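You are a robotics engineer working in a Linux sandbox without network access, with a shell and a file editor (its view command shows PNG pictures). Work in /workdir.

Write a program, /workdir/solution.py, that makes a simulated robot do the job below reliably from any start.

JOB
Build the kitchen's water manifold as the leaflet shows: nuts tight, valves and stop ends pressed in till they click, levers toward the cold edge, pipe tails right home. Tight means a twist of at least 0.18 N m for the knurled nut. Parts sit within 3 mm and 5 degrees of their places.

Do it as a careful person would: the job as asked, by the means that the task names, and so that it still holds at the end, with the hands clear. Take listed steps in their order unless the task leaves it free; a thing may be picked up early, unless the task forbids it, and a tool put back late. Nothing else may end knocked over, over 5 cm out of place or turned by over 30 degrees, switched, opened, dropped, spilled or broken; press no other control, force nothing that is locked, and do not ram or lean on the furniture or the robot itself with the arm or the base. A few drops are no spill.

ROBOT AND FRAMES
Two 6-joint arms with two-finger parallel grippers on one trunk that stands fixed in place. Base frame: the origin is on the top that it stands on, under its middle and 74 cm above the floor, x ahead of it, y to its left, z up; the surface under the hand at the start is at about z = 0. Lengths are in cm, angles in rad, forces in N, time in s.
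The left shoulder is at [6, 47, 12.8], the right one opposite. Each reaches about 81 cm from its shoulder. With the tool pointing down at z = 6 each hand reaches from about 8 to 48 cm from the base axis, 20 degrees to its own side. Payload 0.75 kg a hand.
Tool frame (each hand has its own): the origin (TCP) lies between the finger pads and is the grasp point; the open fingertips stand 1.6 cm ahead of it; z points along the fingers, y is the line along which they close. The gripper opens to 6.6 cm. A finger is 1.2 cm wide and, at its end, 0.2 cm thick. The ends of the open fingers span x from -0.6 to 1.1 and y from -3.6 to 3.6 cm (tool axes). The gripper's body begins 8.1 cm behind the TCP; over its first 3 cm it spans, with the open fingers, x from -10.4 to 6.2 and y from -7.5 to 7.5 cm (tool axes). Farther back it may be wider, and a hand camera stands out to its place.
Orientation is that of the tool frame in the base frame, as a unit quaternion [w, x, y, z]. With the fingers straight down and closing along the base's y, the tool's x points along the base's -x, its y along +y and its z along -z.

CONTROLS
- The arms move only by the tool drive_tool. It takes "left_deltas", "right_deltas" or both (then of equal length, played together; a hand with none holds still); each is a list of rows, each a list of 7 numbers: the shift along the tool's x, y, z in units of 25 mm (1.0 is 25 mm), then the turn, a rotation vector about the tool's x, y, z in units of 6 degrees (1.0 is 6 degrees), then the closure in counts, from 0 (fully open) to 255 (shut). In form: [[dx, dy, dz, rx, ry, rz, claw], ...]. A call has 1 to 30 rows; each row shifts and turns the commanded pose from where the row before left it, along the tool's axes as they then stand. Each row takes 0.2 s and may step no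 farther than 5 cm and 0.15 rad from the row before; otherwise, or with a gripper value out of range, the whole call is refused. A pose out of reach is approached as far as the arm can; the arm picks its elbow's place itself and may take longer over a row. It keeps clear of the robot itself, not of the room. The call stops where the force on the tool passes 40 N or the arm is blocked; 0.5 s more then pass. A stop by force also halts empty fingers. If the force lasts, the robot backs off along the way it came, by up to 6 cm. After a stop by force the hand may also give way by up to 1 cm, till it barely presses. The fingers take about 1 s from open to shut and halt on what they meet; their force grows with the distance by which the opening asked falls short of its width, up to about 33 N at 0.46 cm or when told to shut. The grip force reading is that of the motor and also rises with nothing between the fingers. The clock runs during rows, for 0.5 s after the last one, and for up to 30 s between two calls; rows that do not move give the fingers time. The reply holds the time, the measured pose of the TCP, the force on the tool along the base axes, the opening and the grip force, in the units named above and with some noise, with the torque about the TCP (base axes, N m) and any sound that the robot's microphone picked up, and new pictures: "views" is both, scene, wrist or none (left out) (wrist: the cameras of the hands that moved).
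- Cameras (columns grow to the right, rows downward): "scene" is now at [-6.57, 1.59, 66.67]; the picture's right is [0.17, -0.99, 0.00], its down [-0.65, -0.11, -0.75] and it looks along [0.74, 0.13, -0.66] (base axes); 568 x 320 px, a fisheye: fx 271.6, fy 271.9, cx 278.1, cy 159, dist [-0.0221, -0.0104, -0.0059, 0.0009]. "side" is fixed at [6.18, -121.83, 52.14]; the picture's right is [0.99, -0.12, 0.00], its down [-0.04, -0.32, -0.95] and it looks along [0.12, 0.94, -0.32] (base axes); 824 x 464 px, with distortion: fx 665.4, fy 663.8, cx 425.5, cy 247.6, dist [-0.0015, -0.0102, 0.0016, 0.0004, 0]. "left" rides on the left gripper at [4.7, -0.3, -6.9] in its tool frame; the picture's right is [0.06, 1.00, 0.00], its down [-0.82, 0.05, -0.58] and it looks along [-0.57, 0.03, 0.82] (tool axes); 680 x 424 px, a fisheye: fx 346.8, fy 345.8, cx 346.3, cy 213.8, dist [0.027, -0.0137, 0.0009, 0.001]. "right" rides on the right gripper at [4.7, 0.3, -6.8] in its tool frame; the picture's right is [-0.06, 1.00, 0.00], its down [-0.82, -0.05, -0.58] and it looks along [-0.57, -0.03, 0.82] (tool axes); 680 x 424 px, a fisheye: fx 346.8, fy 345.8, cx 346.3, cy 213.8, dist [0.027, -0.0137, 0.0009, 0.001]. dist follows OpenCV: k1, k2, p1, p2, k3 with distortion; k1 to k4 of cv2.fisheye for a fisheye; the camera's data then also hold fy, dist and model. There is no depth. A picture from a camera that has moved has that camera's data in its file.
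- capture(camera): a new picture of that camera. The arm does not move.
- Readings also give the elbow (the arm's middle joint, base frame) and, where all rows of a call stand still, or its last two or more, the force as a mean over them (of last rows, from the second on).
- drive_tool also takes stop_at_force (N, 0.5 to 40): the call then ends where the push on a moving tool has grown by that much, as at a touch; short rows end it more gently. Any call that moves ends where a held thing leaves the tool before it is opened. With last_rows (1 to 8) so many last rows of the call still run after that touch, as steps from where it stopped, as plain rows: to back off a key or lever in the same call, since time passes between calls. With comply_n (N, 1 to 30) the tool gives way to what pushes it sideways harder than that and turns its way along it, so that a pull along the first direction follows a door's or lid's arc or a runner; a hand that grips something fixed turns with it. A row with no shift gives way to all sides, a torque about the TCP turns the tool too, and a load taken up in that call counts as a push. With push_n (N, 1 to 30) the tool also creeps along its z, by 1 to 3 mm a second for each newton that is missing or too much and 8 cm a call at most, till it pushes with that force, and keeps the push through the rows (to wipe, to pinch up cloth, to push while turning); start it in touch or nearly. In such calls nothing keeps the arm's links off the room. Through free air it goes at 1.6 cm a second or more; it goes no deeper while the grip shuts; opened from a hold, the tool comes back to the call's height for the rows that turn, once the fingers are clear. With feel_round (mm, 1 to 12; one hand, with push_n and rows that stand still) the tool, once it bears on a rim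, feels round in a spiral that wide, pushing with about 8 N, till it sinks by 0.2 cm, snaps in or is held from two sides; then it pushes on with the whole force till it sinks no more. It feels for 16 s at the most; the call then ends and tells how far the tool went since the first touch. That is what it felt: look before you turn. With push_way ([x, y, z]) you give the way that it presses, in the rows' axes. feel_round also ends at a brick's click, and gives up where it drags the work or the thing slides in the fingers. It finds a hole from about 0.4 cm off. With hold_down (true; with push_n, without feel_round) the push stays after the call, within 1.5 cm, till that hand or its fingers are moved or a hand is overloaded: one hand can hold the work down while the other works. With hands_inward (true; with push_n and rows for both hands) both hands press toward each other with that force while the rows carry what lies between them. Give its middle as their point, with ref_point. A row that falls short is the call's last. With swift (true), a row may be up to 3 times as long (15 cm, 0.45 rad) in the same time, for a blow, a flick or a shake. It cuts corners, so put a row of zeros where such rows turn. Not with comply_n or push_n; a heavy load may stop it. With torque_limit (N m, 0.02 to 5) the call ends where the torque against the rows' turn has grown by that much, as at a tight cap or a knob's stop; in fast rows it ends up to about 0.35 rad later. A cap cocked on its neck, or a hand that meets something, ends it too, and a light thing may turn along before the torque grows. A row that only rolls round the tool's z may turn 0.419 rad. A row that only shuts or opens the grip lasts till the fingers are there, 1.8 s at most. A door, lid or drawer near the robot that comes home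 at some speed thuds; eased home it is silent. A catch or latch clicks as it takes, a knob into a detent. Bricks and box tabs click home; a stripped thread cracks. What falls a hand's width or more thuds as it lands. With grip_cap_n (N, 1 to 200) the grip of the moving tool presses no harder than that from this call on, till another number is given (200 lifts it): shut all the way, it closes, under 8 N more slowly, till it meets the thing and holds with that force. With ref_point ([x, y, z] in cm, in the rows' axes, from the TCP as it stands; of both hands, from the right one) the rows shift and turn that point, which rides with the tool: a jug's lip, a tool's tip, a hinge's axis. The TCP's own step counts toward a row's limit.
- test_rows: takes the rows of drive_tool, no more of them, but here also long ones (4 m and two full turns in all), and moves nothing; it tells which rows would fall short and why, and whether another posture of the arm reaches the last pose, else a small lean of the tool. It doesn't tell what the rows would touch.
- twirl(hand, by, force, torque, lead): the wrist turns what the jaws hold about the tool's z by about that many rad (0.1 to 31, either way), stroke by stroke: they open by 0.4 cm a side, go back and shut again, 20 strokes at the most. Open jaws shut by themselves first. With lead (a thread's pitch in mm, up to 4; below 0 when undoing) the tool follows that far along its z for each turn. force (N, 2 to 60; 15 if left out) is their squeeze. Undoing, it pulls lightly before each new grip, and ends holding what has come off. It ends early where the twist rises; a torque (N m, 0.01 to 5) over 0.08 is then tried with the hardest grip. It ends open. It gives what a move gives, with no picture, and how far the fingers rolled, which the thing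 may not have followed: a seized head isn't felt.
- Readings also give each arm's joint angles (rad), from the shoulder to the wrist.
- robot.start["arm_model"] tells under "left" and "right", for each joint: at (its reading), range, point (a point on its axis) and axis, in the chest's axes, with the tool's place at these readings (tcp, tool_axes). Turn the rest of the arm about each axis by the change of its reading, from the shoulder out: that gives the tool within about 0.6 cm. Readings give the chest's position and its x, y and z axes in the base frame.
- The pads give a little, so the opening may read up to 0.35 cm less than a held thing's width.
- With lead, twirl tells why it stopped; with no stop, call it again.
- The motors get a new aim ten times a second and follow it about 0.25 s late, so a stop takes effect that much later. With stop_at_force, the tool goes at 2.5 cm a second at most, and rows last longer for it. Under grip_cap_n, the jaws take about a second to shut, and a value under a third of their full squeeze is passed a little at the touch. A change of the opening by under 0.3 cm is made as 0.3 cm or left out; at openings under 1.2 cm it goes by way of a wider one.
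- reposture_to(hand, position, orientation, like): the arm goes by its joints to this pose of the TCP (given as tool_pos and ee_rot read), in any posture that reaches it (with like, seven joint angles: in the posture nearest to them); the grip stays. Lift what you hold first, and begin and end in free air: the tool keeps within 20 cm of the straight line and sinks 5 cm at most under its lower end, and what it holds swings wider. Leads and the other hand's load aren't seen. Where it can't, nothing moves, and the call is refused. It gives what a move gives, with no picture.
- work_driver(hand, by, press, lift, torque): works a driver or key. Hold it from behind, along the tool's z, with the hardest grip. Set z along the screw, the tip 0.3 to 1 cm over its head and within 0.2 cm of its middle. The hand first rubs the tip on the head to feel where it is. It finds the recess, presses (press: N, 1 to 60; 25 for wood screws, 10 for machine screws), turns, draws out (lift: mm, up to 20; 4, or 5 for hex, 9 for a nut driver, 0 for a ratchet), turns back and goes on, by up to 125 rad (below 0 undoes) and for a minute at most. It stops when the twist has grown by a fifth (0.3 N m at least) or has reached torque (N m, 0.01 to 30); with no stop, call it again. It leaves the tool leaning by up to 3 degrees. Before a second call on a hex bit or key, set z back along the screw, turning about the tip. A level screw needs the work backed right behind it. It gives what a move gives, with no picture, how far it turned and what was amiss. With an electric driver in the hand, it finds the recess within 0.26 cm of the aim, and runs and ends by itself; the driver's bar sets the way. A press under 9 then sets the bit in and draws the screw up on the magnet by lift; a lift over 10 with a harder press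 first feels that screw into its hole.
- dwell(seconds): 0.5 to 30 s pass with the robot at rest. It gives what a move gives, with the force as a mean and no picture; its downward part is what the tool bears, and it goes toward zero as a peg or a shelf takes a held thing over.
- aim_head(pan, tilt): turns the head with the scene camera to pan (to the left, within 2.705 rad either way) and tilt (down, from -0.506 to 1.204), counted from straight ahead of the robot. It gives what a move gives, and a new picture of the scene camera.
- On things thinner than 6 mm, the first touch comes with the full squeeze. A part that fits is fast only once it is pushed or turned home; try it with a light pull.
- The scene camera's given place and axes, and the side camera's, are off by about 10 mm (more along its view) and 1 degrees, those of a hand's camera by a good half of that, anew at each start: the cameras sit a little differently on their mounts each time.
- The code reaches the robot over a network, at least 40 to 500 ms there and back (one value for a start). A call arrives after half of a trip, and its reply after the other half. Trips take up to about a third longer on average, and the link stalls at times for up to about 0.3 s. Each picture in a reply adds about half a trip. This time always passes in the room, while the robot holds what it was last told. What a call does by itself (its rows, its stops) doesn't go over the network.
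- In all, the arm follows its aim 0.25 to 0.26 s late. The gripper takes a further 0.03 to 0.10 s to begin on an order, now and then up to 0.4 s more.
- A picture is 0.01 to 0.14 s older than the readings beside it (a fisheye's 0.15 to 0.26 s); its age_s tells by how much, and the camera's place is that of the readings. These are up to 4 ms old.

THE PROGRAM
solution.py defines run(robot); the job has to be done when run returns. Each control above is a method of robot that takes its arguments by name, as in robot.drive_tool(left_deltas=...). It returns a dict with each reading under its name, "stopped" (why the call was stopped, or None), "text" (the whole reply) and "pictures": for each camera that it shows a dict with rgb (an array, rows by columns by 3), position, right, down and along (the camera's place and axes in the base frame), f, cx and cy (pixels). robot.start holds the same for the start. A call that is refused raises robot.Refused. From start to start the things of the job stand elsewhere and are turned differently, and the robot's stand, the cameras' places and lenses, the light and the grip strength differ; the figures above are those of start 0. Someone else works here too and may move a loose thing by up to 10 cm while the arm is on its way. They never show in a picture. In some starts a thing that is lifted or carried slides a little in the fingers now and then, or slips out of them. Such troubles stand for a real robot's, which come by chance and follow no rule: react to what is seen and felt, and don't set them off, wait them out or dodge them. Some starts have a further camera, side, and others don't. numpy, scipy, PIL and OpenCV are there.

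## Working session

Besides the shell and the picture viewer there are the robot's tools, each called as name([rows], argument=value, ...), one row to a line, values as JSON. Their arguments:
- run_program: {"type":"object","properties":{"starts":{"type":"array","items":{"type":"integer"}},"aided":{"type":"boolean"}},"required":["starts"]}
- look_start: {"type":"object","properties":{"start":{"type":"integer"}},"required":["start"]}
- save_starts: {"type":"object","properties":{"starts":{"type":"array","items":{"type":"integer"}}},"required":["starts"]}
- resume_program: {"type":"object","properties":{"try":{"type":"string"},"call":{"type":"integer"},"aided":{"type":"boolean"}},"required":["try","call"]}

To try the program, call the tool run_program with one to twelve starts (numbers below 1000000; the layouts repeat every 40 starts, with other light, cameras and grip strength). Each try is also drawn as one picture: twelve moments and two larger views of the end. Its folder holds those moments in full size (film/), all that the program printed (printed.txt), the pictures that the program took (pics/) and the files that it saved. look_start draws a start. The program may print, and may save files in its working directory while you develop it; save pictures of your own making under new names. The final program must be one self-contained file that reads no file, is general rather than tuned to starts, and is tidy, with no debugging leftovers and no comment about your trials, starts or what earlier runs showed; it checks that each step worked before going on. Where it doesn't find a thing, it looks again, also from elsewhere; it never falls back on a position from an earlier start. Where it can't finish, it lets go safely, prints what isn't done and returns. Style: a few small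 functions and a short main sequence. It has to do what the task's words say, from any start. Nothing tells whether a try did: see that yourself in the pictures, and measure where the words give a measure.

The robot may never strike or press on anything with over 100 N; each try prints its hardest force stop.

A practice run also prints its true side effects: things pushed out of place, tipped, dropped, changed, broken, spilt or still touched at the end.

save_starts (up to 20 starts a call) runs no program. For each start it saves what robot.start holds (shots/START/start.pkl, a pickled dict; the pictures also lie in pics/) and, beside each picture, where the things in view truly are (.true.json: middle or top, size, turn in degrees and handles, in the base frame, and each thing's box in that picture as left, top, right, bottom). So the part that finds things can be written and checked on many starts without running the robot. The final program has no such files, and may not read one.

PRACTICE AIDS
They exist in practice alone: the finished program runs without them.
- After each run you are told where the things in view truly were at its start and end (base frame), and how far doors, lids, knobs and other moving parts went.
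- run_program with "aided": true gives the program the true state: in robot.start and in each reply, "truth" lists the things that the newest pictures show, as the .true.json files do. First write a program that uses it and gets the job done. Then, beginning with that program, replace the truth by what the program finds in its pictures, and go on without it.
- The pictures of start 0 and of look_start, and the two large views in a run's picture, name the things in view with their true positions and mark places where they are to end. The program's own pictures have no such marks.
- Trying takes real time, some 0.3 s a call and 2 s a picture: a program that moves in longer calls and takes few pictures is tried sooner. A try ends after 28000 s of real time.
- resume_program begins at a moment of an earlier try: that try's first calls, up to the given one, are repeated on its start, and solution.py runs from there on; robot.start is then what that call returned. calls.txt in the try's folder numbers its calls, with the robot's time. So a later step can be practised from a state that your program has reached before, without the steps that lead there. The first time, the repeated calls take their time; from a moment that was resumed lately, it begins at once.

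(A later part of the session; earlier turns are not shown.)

```bash
cd /workdir; ls; ls src dev runs; wc -l src/*.py dev/*.py
```

```text
dev
out
pics
runs
shots
solution.py
src
start0
dev:
__pycache__
base.py
build.sh
c0.py
cal1.py
cal2.py
cal3.py
dims.py
e1.py
e2.py
e3.py
e4.py
e5.py
e6.py
e7.py
e8.py
e9.py
edges.py
fing.py
fr.py
kin.py
lib.py
logger.py
meas.py
mont.py
recal.py
t1.py
t2.py
t3.py
t4.py
t5.py
tab.py

runs:
002_start1
004_start0
005_start0
006_start0
007_start0
008_start0
008_start4
008_start7
009_start0
010_start0
011_start29
011_start33
011_start5
011_start8
012_start6

src:
a_geom.py
b_shapes.py
c_parts.py
d_sight.py
e_arm.py
f_calib.py
g_kinds.py
h_bench.py
i_plan.py
j_moves.py
   66 src/a_geom.py
   90 src/b_shapes.py
   80 src/c_parts.py
  179 src/d_sight.py
  137 src/e_arm.py
   88 src/f_calib.py
   39 src/g_kinds.py
   87 src/h_bench.py
   45 src/i_plan.py
   69 src/j_moves.py
   44 dev/base.py
   24 dev/c0.py
   45 dev/cal1.py
   25 dev/cal2.py
   28 dev/cal3.py
   55 dev/dims.py
   13 dev/e1.py
   22 dev/e2.py
   34 dev/e3.py
   29 dev/e4.py
   29 dev/e5.py
   14 dev/e6.py
   14 dev/e7.py
   11 dev/e8.py
   16 dev/e9.py
   44 dev/edges.py
   56 dev/fing.py
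   13 dev/fr.py
   73 dev/kin.py
   47 dev/lib.py
   37 dev/logger.py
   23 dev/meas.py
   18 dev/mont.py
    5 dev/recal.py
   16 dev/t1.py
   30 dev/t2.py
   44 dev/t3.py
   20 dev/t4.py
    8 dev/t5.py
    7 dev/tab.py
 1724 total
```

```bash
cd /workdir; cat src/a_geom.py src/b_shapes.py src/c_parts.py
```

```text
"""Builds the water manifold of the leaflet. Lengths in cm, poses as 4 x 4 matrices in the base frame."""
from functools import cache

import cv2
import numpy as np
from numpy.linalg import inv, norm
from scipy.spatial import ConvexHull
from scipy.spatial.transform import Rotation

DEG = np.pi / 180


# ---------------------------------------------------------------- poses

def turn(x=0.0, y=0.0, z=0.0):
    out = np.eye(4)
    out[:3, :3] = cv2.Rodrigues(np.array([x, y, z], float))[0]
    return out


def shift(x=0.0, y=0.0, z=0.0):
    out = np.eye(4)
    out[:3, 3] = x, y, z
    return out


def step(six):
    """The pose given by a rotation vector and a shift."""
    return shift(*six[3:]) @ turn(*six[:3])


def gap(a, b):
    """The step that leads from pose a to pose b, in a's axes."""
    d = inv(a) @ b
    return np.r_[Rotation.from_matrix(d[:3, :3]).as_rotvec(), d[:3, 3]]


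def apply(pose, points):
    return np.asarray(points, float) @ pose[:3, :3].T + pose[:3, 3]


def unit(v):
    return v / (norm(v, axis=-1, keepdims=True) + 1e-12)


def heading(v):
    return np.arctan2(v[1], v[0])


def wrap(angle):
    return (angle + np.pi) % (2 * np.pi) - np.pi


def improve(misses, x, spread, slack):
    """One robust least-squares step for x, which is expected within spread of 0; also the data's certainty."""
    now = misses(x)
    slopes = np.array([misses(x + 1e-4 * nudge) - now for nudge in np.eye(len(x))]).T / 1e-4
    weights = 1 / (4 * (slack ** 2 + now ** 2))
    certainty = slopes.T @ (slopes * weights[:, None])
    return x - np.linalg.solve(certainty + np.diag(spread ** -2.0), slopes.T @ (now * weights) + x / spread ** 2), certainty


def hand_pose(point, azimuth, lean=0.0):
    """A tool at the point with its fingers down, leaning so that they point toward the azimuth."""
    return shift(*point) @ turn(z=azimuth) @ turn(y=np.pi - lean)

# ---------------------------------------------------------------- shapes

COLOURS = {"red": (200, 45, 45), "blue": (45, 85, 170), "copper": (165, 75, 35), "brass": (190, 140, 30),
           "white": (200, 200, 200), "black": (45, 45, 45), "hole": (5, 5, 5), "wood": (200, 165, 115)}


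class Solid:
    """A convex piece of a thing. Its outline is sought in the pictures unless it is not sharp."""

    def __init__(self, corners, colour=None, sharp=True):
        self.corners, self.colour, self.sharp = np.array(corners, float), colour, sharp and colour is not None
        self.faces = np.unique(ConvexHull(self.corners).equations.round(5), axis=0)
        self.middle = self.corners.mean(0)
        self.radius = norm(self.corners - self.middle, axis=1).max()

    def distance(self, points):
        return (points @ self.faces[:, :3].T + self.faces[:, 3]).max(-1)

    def entry(self, eye, rays):
        """How far each ray runs before it meets the solid."""
        near = np.flatnonzero(norm(np.cross(rays, self.middle - eye), axis=1) < self.radius)
        slope = rays[near] @ self.faces[:, :3].T + 1e-12
        run = -(self.faces[:, :3] @ eye + self.faces[:, 3]) / slope
        enter, leave = np.where(slope < 0, run, 0).max(1), np.where(slope > 0, run, np.inf).min(1)
        out = np.full(len(rays), np.inf)
        out[near] = np.where(enter < leave, enter, np.inf)
        return out

    def outline(self, eye, spacing):
        """Points on the outline as seen from the eye, and the outward normals there."""
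        look = unit(self.middle - eye)
        offsets = self.corners - eye
        if (offsets @ look).min() < 0.1:
            return np.zeros((0, 3)), np.zeros((0, 3))
        flat = offsets @ np.linalg.svd(look[None])[2][1:].T / (offsets @ look)[:, None]
        ring = cv2.convexHull(flat.astype(np.float32), returnPoints=False).ravel()
        first, second = self.corners[ring], self.corners[np.roll(ring, -1)]
        across = np.cross(unit(first - eye), unit(second - eye))
        run = np.r_[0, np.cumsum(norm(across, axis=1))]
        side, share = np.divmod(np.interp(np.arange(spacing / 2, run[-1], spacing), run, np.arange(len(run))), 1)
        side = side.astype(int)
        normals = unit(across * -np.sign(across @ look)[:, None])
        return first[side] + share[:, None] * (second - first)[side], normals[side]


def block(xs, ys, zs, colour=None, sharp=True):
    return Solid([(x, y, z) for x in xs for y in ys for z in zs], colour, sharp)


def rod(radius, zs, colour=None, sharp=True, at=np.eye(4), sides=24):
    angles = np.arange(sides) * 2 * np.pi / sides
    return Solid(apply(at, [(radius * np.cos(a), radius * np.sin(a), z) for a in angles for z in zs]), colour, sharp)


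class Thing:
    def __init__(self, name, solids, pose):
        self.name, self.solids, self.pose = name, solids, pose
        corners = np.vstack([solid.corners for solid in solids])
        self.low, self.high = corners.min(0), corners.max(0)

    def at(self, pose):
        return Thing(self.name, self.solids, pose)

    def distance(self, points, colour=None):
        local = apply(inv(self.pose), points)
        return np.min([s.distance(local) for s in self.solids if colour in (None, s.colour)], axis=0)


def skin(solids, spacing):
    """Points all over the solids, about this far apart."""
    points = [solid.corners for solid in solids]
    for corners in points[:]:
        pairs = corners[ConvexHull(corners).simplices[:, [[0, 1], [1, 2], [2, 0]]].reshape(-1, 2)]
        points += [np.linspace(a, b, 2 + int(norm(b - a) / spacing)) for a, b in pairs]
    points = np.vstack(points)
    return points[np.unique(np.round(points / spacing), axis=0, return_index=True)[1]]


def clearance(points, things):
    """The least distance, up to 2 cm, from the points to the bench and the things."""
    least = min(2.0, points[:, 2].min())
    for thing in things:
        local = apply(inv(thing.pose), points)
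        local = local[((local > thing.low - least) & (local < thing.high + least)).all(1)] if least > 0 else local[:0]
        for solid in thing.solids if len(local) else ():
            near = local[norm(local - solid.middle, axis=1) < solid.radius + least]
            least = min(least, solid.distance(near).min(initial=least))
    return least


# ---------------------------------------------------------------- the parts, each in its own frame

def fingers(opening):
    solids = []
    for side in (1, -1):
        tip = [(0.93, -0.03, 1.6), (-0.1, -0.03, 1.6), (0.93, 0.15, 1.5), (-0.1, 0.15, 1.5)]
        waist = [(1.44, 1.6, -1.4), (-1.25, 0.31, -1.4), (1.3, 0.0, -1.4), (-1.0, 1.6, -1.4)]
        root = [(2.5, 4.2, -6.2), (-3.1, 0.85, -6.2), (2.0, 0.6, -6.2), (-2.5, 4.2, -6.2)]
        for corners, sharp in ((tip + waist, True), (waist + root, False)):
            solids.append(Solid([(x, side * (opening / 2 + y), z) for x, y, z in corners], "black", sharp))
    return solids


HAND_BODY = [block((-3.5, 3.5), (-7.5, 7.5), (-11, -8.1)), block((3, 6.2), (-2, 2), (-11, -5.5)),
             block((-10.4, -3.5), (-3, 3), (-14, -10.3)), rod(4.5, (-24, -11), sides=8)]


@cache
def hand_points(opening):
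    return np.vstack([skin(fingers(opening), 0.7), skin(HAND_BODY, 2.0)])


PORTS, ROW, STUD, FLOOR = (-7.2, -2.4, 2.4, 7.2), 4.0, 10.8, 1.2


def plate():
    solids = [block((-13.5, 13.5), (-8.5, 8.5), (0, 0.8), "white", False)]
    for side, colour in ((1, "red"), (-1, "blue")):
        solids += [block((-8.5, 8.5), side * np.array(ys), (0.8, 0.82), colour) for ys in ((2.6, 5.4), (6.7, 8.1))]
        solids.append(rod(0.3, (0.8, 5.4), "white", False, shift(x=side * STUD), 8))
        for xs in (9.6, 12.1), (-12.1, -9.6):
            solids += [block(xs, side * (ROW + np.array(ys)), (0.8, top), "black", False)
                       for ys, top in (((-2, -1.35), 2.8), ((-1.35, 1.35), FLOOR), ((1.35, 2), 2.8))]
        solids += [block(xs, side * (ROW + np.array([-2, 2])), (0.8, top), "black", False)
                   for xs, top in (((-12.5, -12.1), 1.7), ((12.1, 12.5), 2.8))]
    return solids


def manifold(colour):
    section = [(a * y, 1.3 + b * z) for a in (1, -1) for b in (1, -1) for y, z in ((1.3, 0.87), (0.87, 1.3))]
    along = shift(z=1.3) @ turn(y=np.pi / 2) @ turn(z=np.pi / 6)
    solids = [Solid([(x, y, z) for x in (-12, 12) for y, z in section], "brass"),
              rod(0.75, (-13.2, -12), "brass", False, along, 8), rod(1.3, (-15.25, -13.2), colour, True, along, 6)]
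    for x in PORTS:
        solids += [rod(1.18, (3.85, 4.3), colour, True, shift(x)), rod(1.05, (2.6, 3.85), "brass", False, shift(x), 12)]
    return solids


def clamp():
    return [block((-5.8, 5.8), (-1, 1), (1.38, 1.4), "white"), rod(0.35, (1.4, 1.41), "hole"),
            block((-5.8, 5.8), (-1, 1), (0.9, 1.38)),
            block((-5.8, -5.4), (-1, 1), (0, 0.9)), block((5.4, 5.8), (-1, 1), (0, 0.9))]


def nut():
    return [rod(1.22, (0.5, 1.6), "black"), rod(0.7, (0, 0.5), "black"), rod(0.28, (1.6, 1.61), "hole")]


def valve(colour):
    return [rod(0.75, (0, 1.5), "white"), rod(1.27, (1.5, 5.4), colour), rod(1.32, (5.4, 5.85), "white"),
            rod(1.27, (5.85, 6), colour), block((-0.35, 0.35), (-2.35, -1.8), (2.15, 4.75), "white"),
            block((-0.35, 0.35), (-1.8, -1.2), (2.5, 3.3), "white", False)]


def stop_end():
    return [rod(1.19, (1.5, 3), "black"), rod(0.75, (0, 1.5), "black")]


def pipe():
    return [rod(0.74, (0, 7), "copper"), rod(0.6, (7, 7.01), "hole"), rod(0.6, (-0.01, 0), "hole")]


HOLES, RACK_TOP = [(6.4 * i, 5.4 * k) for i in range(-1, 2) for k in range(-2, 3)], 2.5


def rack():
    return ([block((-9.6, 9.6), (-13.5, 13.5), (0, RACK_TOP))]
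            + [rod(0.85, (RACK_TOP, RACK_TOP + 0.02), "hole", True, shift(*hole), 16) for hole in HOLES])
```

```bash
cd /workdir; cat src/d_sight.py src/e_arm.py
```

```text
# ---------------------------------------------------------------- sight

def picture_pose(picture):
    u, _, v = np.linalg.svd(np.array([picture["right"], picture["down"], picture["along"]]).T)
    return shift(*picture["position"]) @ turn(*Rotation.from_matrix(u @ v).as_rotvec())


def contrast(inner, outer):
    """Weights of red, green and blue that tell one colour from another beside it, whatever the shade."""
    a, b = unit(np.array(COLOURS[inner], float)), unit(np.array(COLOURS[outer or "wood"], float))
    if inner == outer:
        return np.zeros(3)
    if inner in ("black", "hole"):
        return -b / 2
    if outer in ("black", "hole"):
        return a / 2
    return unit(a - (a @ b) * b)


class View:
    """A hand camera's picture, with the readings that belong to it."""

    def __init__(self, arm):
        self.arm, self.joints, self.reading, self.opening = arm, arm.joints, arm.reading, arm.opening
        self.picture = arm.reply["pictures"][arm.side]
        self.rgb = self.picture["rgb"].astype(np.float32)
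        self.told, self.likenesses = picture_pose(self.picture), {}
        self.place()

    def place(self):
        correction = self.arm.correction(self.joints)
        self.pose, self.tool = correction @ self.told @ self.arm.mount, correction @ self.reading
        self.fingers = Thing("fingers", fingers(self.opening), self.tool)
        self.clear = self.shows(np.indices(self.rgb.shape[:2])[::-1].transpose(1, 2, 0)).astype(np.float32)
        for solid in self.fingers.solids:
            rim = self.pixels(apply(self.tool, solid.outline(apply(inv(self.tool), self.pose[:3, 3]), 0.02)[0]))
            if len(rim):
                cv2.fillPoly(self.clear, [rim.astype(np.int32)], 0)

    def pixels(self, points):
        p, local = self.picture, (points - self.pose[:3, 3]) @ self.pose[:3, :3]
        radius = norm(local[..., :2], axis=-1, keepdims=True) + 1e-9
        angle = np.arctan2(radius, local[..., 2:])
        bent = angle * np.polyval([*p["dist"][::-1], 1], np.minimum(angle, 1.4) ** 2)
        return local[..., :2] * bent / radius * (p["f"], p["fy"]) + (p["cx"], p["cy"])

    def shows(self, pixels):
        size = np.array(self.rgb.shape[1::-1])
        return ((pixels > 4) & (pixels < size - 5)).all(-1) & (norm(pixels - size / 2, axis=-1) < 0.53 * size[0])

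    def sample(self, pixels, image=None):
        return cv2.remap(self.rgb if image is None else image, pixels.astype(np.float32), None, cv2.INTER_LINEAR,
                         borderMode=cv2.BORDER_REPLICATE)

    def cast(self, points, things):
        """For the rays toward these points: the solids that they meet first, and how far away."""
        solids, runs = [None], [np.full(len(points), 1e3)]
        for thing in things:
            eye = apply(inv(thing.pose), self.pose[:3, 3])
            rays = unit(points - self.pose[:3, 3]) @ thing.pose[:3, :3]
            solids += thing.solids
            runs += [solid.entry(eye, rays) for solid in thing.solids]
        return np.array(solids)[np.argmin(runs, 0)], np.min(runs, 0)


class Edges:
    """The visible outline of a thing in one view, and where the picture has it."""

    def __init__(self, view, thing, others):
        self.view = view
        eye, focal = apply(inv(thing.pose), view.pose[:3, 3]), view.picture["f"]
        sharp = [solid for solid in thing.solids if solid.sharp]
        outlines = [solid.outline(eye, 4 / focal) for solid in sharp]
        owners = np.repeat(sharp, [len(points) for points, _ in outlines])
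        points, normals = (np.vstack(column) for column in zip(*outlines))
        depth = norm(points - eye, axis=1)
        aside = normals * depth[:, None] / focal
        scene = [thing, *others] + [view.fingers] * (thing.name != "fingers")
        inner, _ = view.cast(apply(thing.pose, points - 1.5 * aside), scene)
        outer, run = view.cast(apply(thing.pose, points + 2 * aside), scene)
        weights = np.array([contrast(a.colour, b and b.colour) for a, b in zip(owners, outer)]).reshape(-1, 3)
        keep = (inner == owners) & (run > depth - 0.6) & weights.any(1)
        keep &= view.shows(view.pixels(apply(thing.pose, points)))
        self.points, self.aside, self.weights, self.owners = points[keep], aside[keep], weights[keep], owners[keep]
        self.scale = focal / np.median(depth) if len(depth) else 1

    def seek(self, pose, reach):
        """Looks for the strongest edge within reach (cm) of each point."""
        self.targets = self.view.pixels(apply(pose, self.points))
        self.normals = unit(self.view.pixels(apply(pose, self.points + self.aside)) - self.targets)
        self.width = max(2.0, reach * self.scale)
        self.found = np.zeros(len(self.points), bool)
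        if not len(self.points):
            return
        steps = np.arange(-self.width - 2, self.width + 2.01, 0.5)
        lines = self.targets[:, None] + steps[:, None] * self.normals[:, None]
        along = self.normals[:, None, ::-1] * (1, -1)
        profile = np.einsum("nlc,nc->nl", sum(self.view.sample(lines + k * along) for k in (-1, 0, 1)), self.weights)
        slope = cv2.GaussianBlur(np.gradient(profile, axis=1) / -1.5, (9, 1), 1.4)[:, 3:-3]
        peaks = (slope[:, 1:-1] >= slope[:, :-2]) & (slope[:, 1:-1] >= slope[:, 2:])
        best = np.argmax(slope[:, 1:-1] * peaks * (1 - 0.4 * abs(steps[4:-4]) / self.width), 1)
        before, peak, after = (slope[np.arange(len(best)), best + k] for k in range(3))
        offset = steps[4 + best] + np.clip(0.25 * (before - after) / (before - 2 * peak + after - 1e-9), -0.5, 0.5)
        self.targets = self.targets + offset[:, None] * self.normals
        self.found = (peak > 2) & (peak >= before) & (peak >= after)

    def misses(self, pose):
        return ((self.view.pixels(apply(pose, self.points)) - self.targets) * self.normals).sum(1)[self.found]


def fit(thing, views, others=(), give=(0.1, 0.1, 0.1, 1, 1, 1), reach=0.6):
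    """A copy of the thing, moved till its outline lies on the pictures' edges; give tells how freely it may
    turn about and shift along its own axes. Its support is the share of the outline that was found."""
    def misses(six):
        return np.concatenate([edge.misses(thing.pose @ step(six)) for edge in edges])

    fitted, six = thing.at(thing.pose), np.zeros(6)
    for share in (1, 0.7, 0.4, 0.2, 0.1, 0.1):
        edges = [Edges(view, fitted, others) for view in views]
        for edge in edges:
            edge.seek(fitted.pose, share * reach)
        slack = np.concatenate([np.full(edge.found.sum(), max(0.6, edge.width / 4)) for edge in edges])
        for _ in range(4):
            six, fitted.certainty = improve(misses, six, np.array(give), slack)
        fitted.pose = thing.pose @ step(six)
    fitted.seen = sum(len(edge.points) for edge in edges)
    fitted.support = (abs(misses(six)) < 2 * slack).sum() / (fitted.seen + 5)
    return fitted


def likeness(view, colour):
    """A picture that is 1 where the view has this colour, and 0 where it has not."""
    if colour not in view.likenesses:
        red, green, blue = np.log(cv2.GaussianBlur(view.rgb, (0, 0), 0.7) + 15).transpose(2, 0, 1)
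        warm, cool = red - green, blue - green
        around = cv2.medianBlur(np.uint8(np.clip(128 + 200 * (cool - warm), 0, 255)), 61) / 200 - 0.64
        bright = cv2.medianBlur(np.uint8(40 * red), 61) / 40
        tests = {"red": [warm - 0.5, 2 * (cool + 0.35)], "blue": [cool - warm - 0.6],
                 "copper": [warm - 0.42, -0.25 - cool], "brass": [-0.7 - cool, 0.6 - warm],
                 "white": [1.5 * (cool - warm - around - 0.1), 0.35 - abs(cool - warm), green - bright + 0.5],
                 "black": [bright - 0.45 - red, 0.4 - abs(cool - warm)],
                 "hole": [np.maximum(bright - 0.35 - green, warm - 0.42)]}[colour]
        view.likenesses[colour] = np.clip(0.5 + np.min(tests, 0) / 0.25, 0, 1).astype(np.float32)
    return view.likenesses[colour]


def filling(views, colour, points):
    """How well each point of a grid has the colour in the views that show it, steep views counting most."""
    total, seen = 0, 0.01
    for view in views:
        pixels = view.pixels(points)
        weight = view.sample(pixels, view.clear) * unit(points - view.pose[:3, 3])[..., 2] ** 6
        total, seen = total + weight * view.sample(pixels, likeness(view, colour)), seen + weight
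    return (total / seen).astype(np.float32)


def search(thing, marks, views, area, yaws, count):
    """Likely poses of a thing that may be shifted within the area and turned by any of the yaws.
    Each mark is a colour and a height at which the thing is cut and compared with the views."""
    cell = 0.25
    half = int((max(norm(apply(thing.pose, s.corners)[:, :2], axis=1).max() for s in thing.solids) + 1) / cell)
    own = np.stack(np.meshgrid(*[np.arange(-half, half + 1) * cell] * 2), -1)
    floor = np.stack(np.meshgrid(*(np.arange(low - half * cell, high + half * cell, cell) for low, high in area)), -1)
    scores = 0
    for colour, height in marks:
        inside = (thing.distance(np.insert(own, 2, height, -1), colour) < 0).astype(np.float32)
        rim = cv2.dilate(inside, cv2.getStructuringElement(cv2.MORPH_ELLIPSE, (9, 9))) - inside
        pattern, filled = inside / inside.sum() - rim / rim.sum(), filling(views, colour, np.insert(floor, 2, height, -1))
        turned = (cv2.warpAffine(pattern, cv2.getRotationMatrix2D((half, half), -yaw / DEG, 1), pattern.shape) for yaw in yaws)
        scores = scores + np.array([cv2.matchTemplate(filled, one, cv2.TM_CCORR) for one in turned]) / len(marks)
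    best, found = scores.max(0), []
    while len(found) < count and best.max() > 0.15:
        row, column = np.unravel_index(best.argmax(), best.shape)
        yaw = yaws[scores[:, row, column].argmax()]
        found.append((best.max(), shift(*floor[row + half, column + half]) @ turn(z=yaw) @ thing.pose))
        cv2.circle(best, (int(column), int(row)), 7, 0, -1)
    return found


# ---------------------------------------------------------------- arms

UPPER, FORE, HAND, CRANK = np.hypot(5.95, 30), 30.0, 19.975, np.arctan2(5.95, 30)
JOINT_LOW = np.array([-2.9, -1.2, 0.45, -1.7, 0.3, -2.98])
JOINT_HIGH = np.array([2.9, 1.18, 2.8, 1.7, 2.14, 2.98])
DRAG = np.array([0.2, 1.0, 0.45, 0.15, 0.2, 0.2]) * DEG
HOOK = np.array([0.9, 1.0, 1.2, 1.1, 1.1, 1.1]) * DEG
ROW_UNITS = np.array([6 * DEG] * 3 + [2.5] * 3)
FULL_OPENING, CAMERA = 6.6, np.array([4.7, 0, -6.8])


class Arm:
    """One arm. Its readings are corrected by joint offsets and a camera mount that calibrate() finds,
    and its commands lead each joint by the friction that the joint drags."""

    def __init__(self, robot, side):
        self.robot, self.side, self.sign = robot, side, 1 if side == "left" else -1
        self.shoulder = np.array([6.0, 47.0 * self.sign, 12.8])
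        self.offsets, self.mount, self.trim = np.zeros(6), np.eye(4), np.zeros(6)
        self.claw, self.held, self.hold = 0, None, None
        self.take(robot.start)
        self.restart()

    def take(self, reply):
        w, x, y, z = reply[self.side + "_ee_rot"]
        self.reading = shift(*reply[self.side + "_tool_pos"]) @ turn(*Rotation.from_quat([x, y, z, w]).as_rotvec())
        self.joints = np.delete(reply[self.side + "_joint angles"], 2)
        self.opening = reply[self.side + "_opening"]
        self.force = np.array(reply[self.side + "_force"])
        self.reply = reply
        if self.held:
            self.held.pose = self.pose @ inv(self.hold)

    def restart(self):
        self.command, self.aim, self.lead = self.reading, self.joints, np.zeros(6)

    def forward(self, q):
        s = -self.sign
        return (shift(*self.shoulder) @ turn(z=s * q[0]) @ turn(y=q[1]) @ shift(5.95, 0, 30) @ turn(y=q[2])
                @ shift(z=FORE) @ turn(z=s * q[3]) @ turn(y=q[4]) @ turn(z=s * q[5]) @ shift(z=HAND))

    def inverse(self, pose):
        s = -self.sign
        wrist = pose[:3, 3] - HAND * pose[:3, 2] - self.shoulder
        bend = np.arccos(np.clip((wrist @ wrist - UPPER ** 2 - FORE ** 2) / (2 * UPPER * FORE), -1, 1))
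        rise = np.arctan2(norm(wrist[:2]), wrist[2]) - np.arctan2(FORE * np.sin(bend), UPPER + FORE * np.cos(bend))
        r = (turn(z=heading(wrist)) @ turn(y=rise + bend))[:3, :3].T @ pose[:3, :3]
        return np.array([s * heading(wrist), rise - CRANK, bend + CRANK, s * heading(r[:, 2]),
                         np.arccos(np.clip(r[2, 2], -1, 1)), s * np.arctan2(r[2, 1], -r[2, 0])])

    def joints_for(self, pose):
        return self.inverse(pose) - self.offsets

    def pose_at(self, q):
        return self.forward(q + self.offsets)

    def room(self, pose):
        """How far (rad) the joints stay inside their working range at this pose; below 0 it is out of reach."""
        q = self.joints_for(pose)
        return min((q - JOINT_LOW).min(), (JOINT_HIGH - q).min())

    def within_reach(self, pose):
        """The pose, drawn toward the shoulder if the arm is too short for it."""
        inward = unit((self.shoulder - pose[:3, 3]) * (1, 1, 0))
        while self.inverse(pose)[2] < JOINT_LOW[2] + 0.05 and inward @ (self.shoulder - pose[:3, 3]) > 20:
            pose = shift(*inward / 2) @ pose
        return pose

    def correction(self, q):
        return self.pose_at(q) @ inv(self.forward(q))

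    @property
    def pose(self):
        return self.correction(self.joints) @ self.reading

    def path(self, goals, pace=3.0):
        """Joint angles, a row each, along straight lines through the goals where the joints allow it."""
        rows = [self.aim]
        for goal in goals:
            a, b, start = rows[-1], self.joints_for(goal), self.pose_at(rows[-1])
            count = int(np.ceil(max(norm(goal[:3, 3] - start[:3, 3]) / pace, abs(b - a).sum() / 0.25,
                                    norm(gap(start, goal)[:3]) / 0.1, abs(b - a)[5] / 0.1, 1)))
            shares = np.linspace(0, 1, count + 1)[1:]
            swung = [a + share * (b - a) for share in shares]
            straight = [self.pose_at(q) for q in swung]
            for share, pose in zip(shares, straight):
                pose[:3, 3] = start[:3, 3] + share * (goal[:3, 3] - start[:3, 3])
            rows += [self.joints_for(pose) for pose in straight] if min(map(self.room, straight)) > -0.1 else swung
        return rows[1:]

    def follow(self, path, rest=0, views="none", **options):
        """Plays the path; returns why the arm stopped short, or None."""
        rows = []
        for q in [*path, *[path[-1]] * rest]:
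            self.lead, self.aim = np.clip(self.lead + (q - self.aim) / (0.15 * DEG), -1, 1), q
            six = gap(self.command, self.forward(q + DRAG * self.lead + self.trim))
            count = int(np.ceil(max(norm(six[:3]) / 0.14, norm(six[3:]) / 4.8, 1)))
            first = self.command
            for share in np.linspace(0, 1, count + 1)[1:]:
                row = gap(self.command, first @ step(share * six)) / ROW_UNITS
                rows.append([*map(float, row[3:]), *map(float, row[:3]), self.claw])
                self.command = first @ step(share * six)
        while rows:
            now, rows = rows[:30], rows[30:]
            self.take(self.robot.drive_tool(**{self.side + "_deltas": now}, views="none" if rows else views, **options))
            if self.reply["stopped"]:
                self.restart()
                return self.reply["stopped"]
        return None

    def move(self, *goals, pace=3.0, **options):
        return self.follow(self.path(goals, pace), **options)

    def settle(self, goal, back, tolerance, point=(0, 0, 0)):
        """Brings a point of the tool exactly to its place, all joints coming to it as if from the way back."""
        q = self.joints_for(goal)
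        away = self.joints_for(shift(*back) @ goal) - q
        hook = HOOK * np.where(abs(away) > 0.2 * DEG, np.sign(away), np.where(self.aim > q, 1, -1))
        for _ in range(4):
            if self.follow(self.path([self.pose_at(q + hook)], 1.5) + [q + share * hook for share in np.linspace(1, 0, 8)]):
                return False
            miss = apply(self.pose, point) - apply(goal, point)
            self.trim = self.trim + q - self.joints
            note("  settle", miss, (q - self.joints) / DEG, self.lead, self.trim / DEG)
            if norm(np.cross(miss, unit(back))) < tolerance and norm(miss) < 2 * tolerance + 0.1:
                break
        return True

    def grip(self, opening, **options):
        self.claw = int(round(255 * np.clip(1 - opening / FULL_OPENING, 0, 1)))
        row = [0, 0, 0, 0, 0, 0, self.claw]
        self.take(self.robot.drive_tool(**{self.side + "_deltas": [row, row]}, views="none", **options))

    def park(self):
        self.move(hand_pose((34, 52 * self.sign, 27), 0))
```

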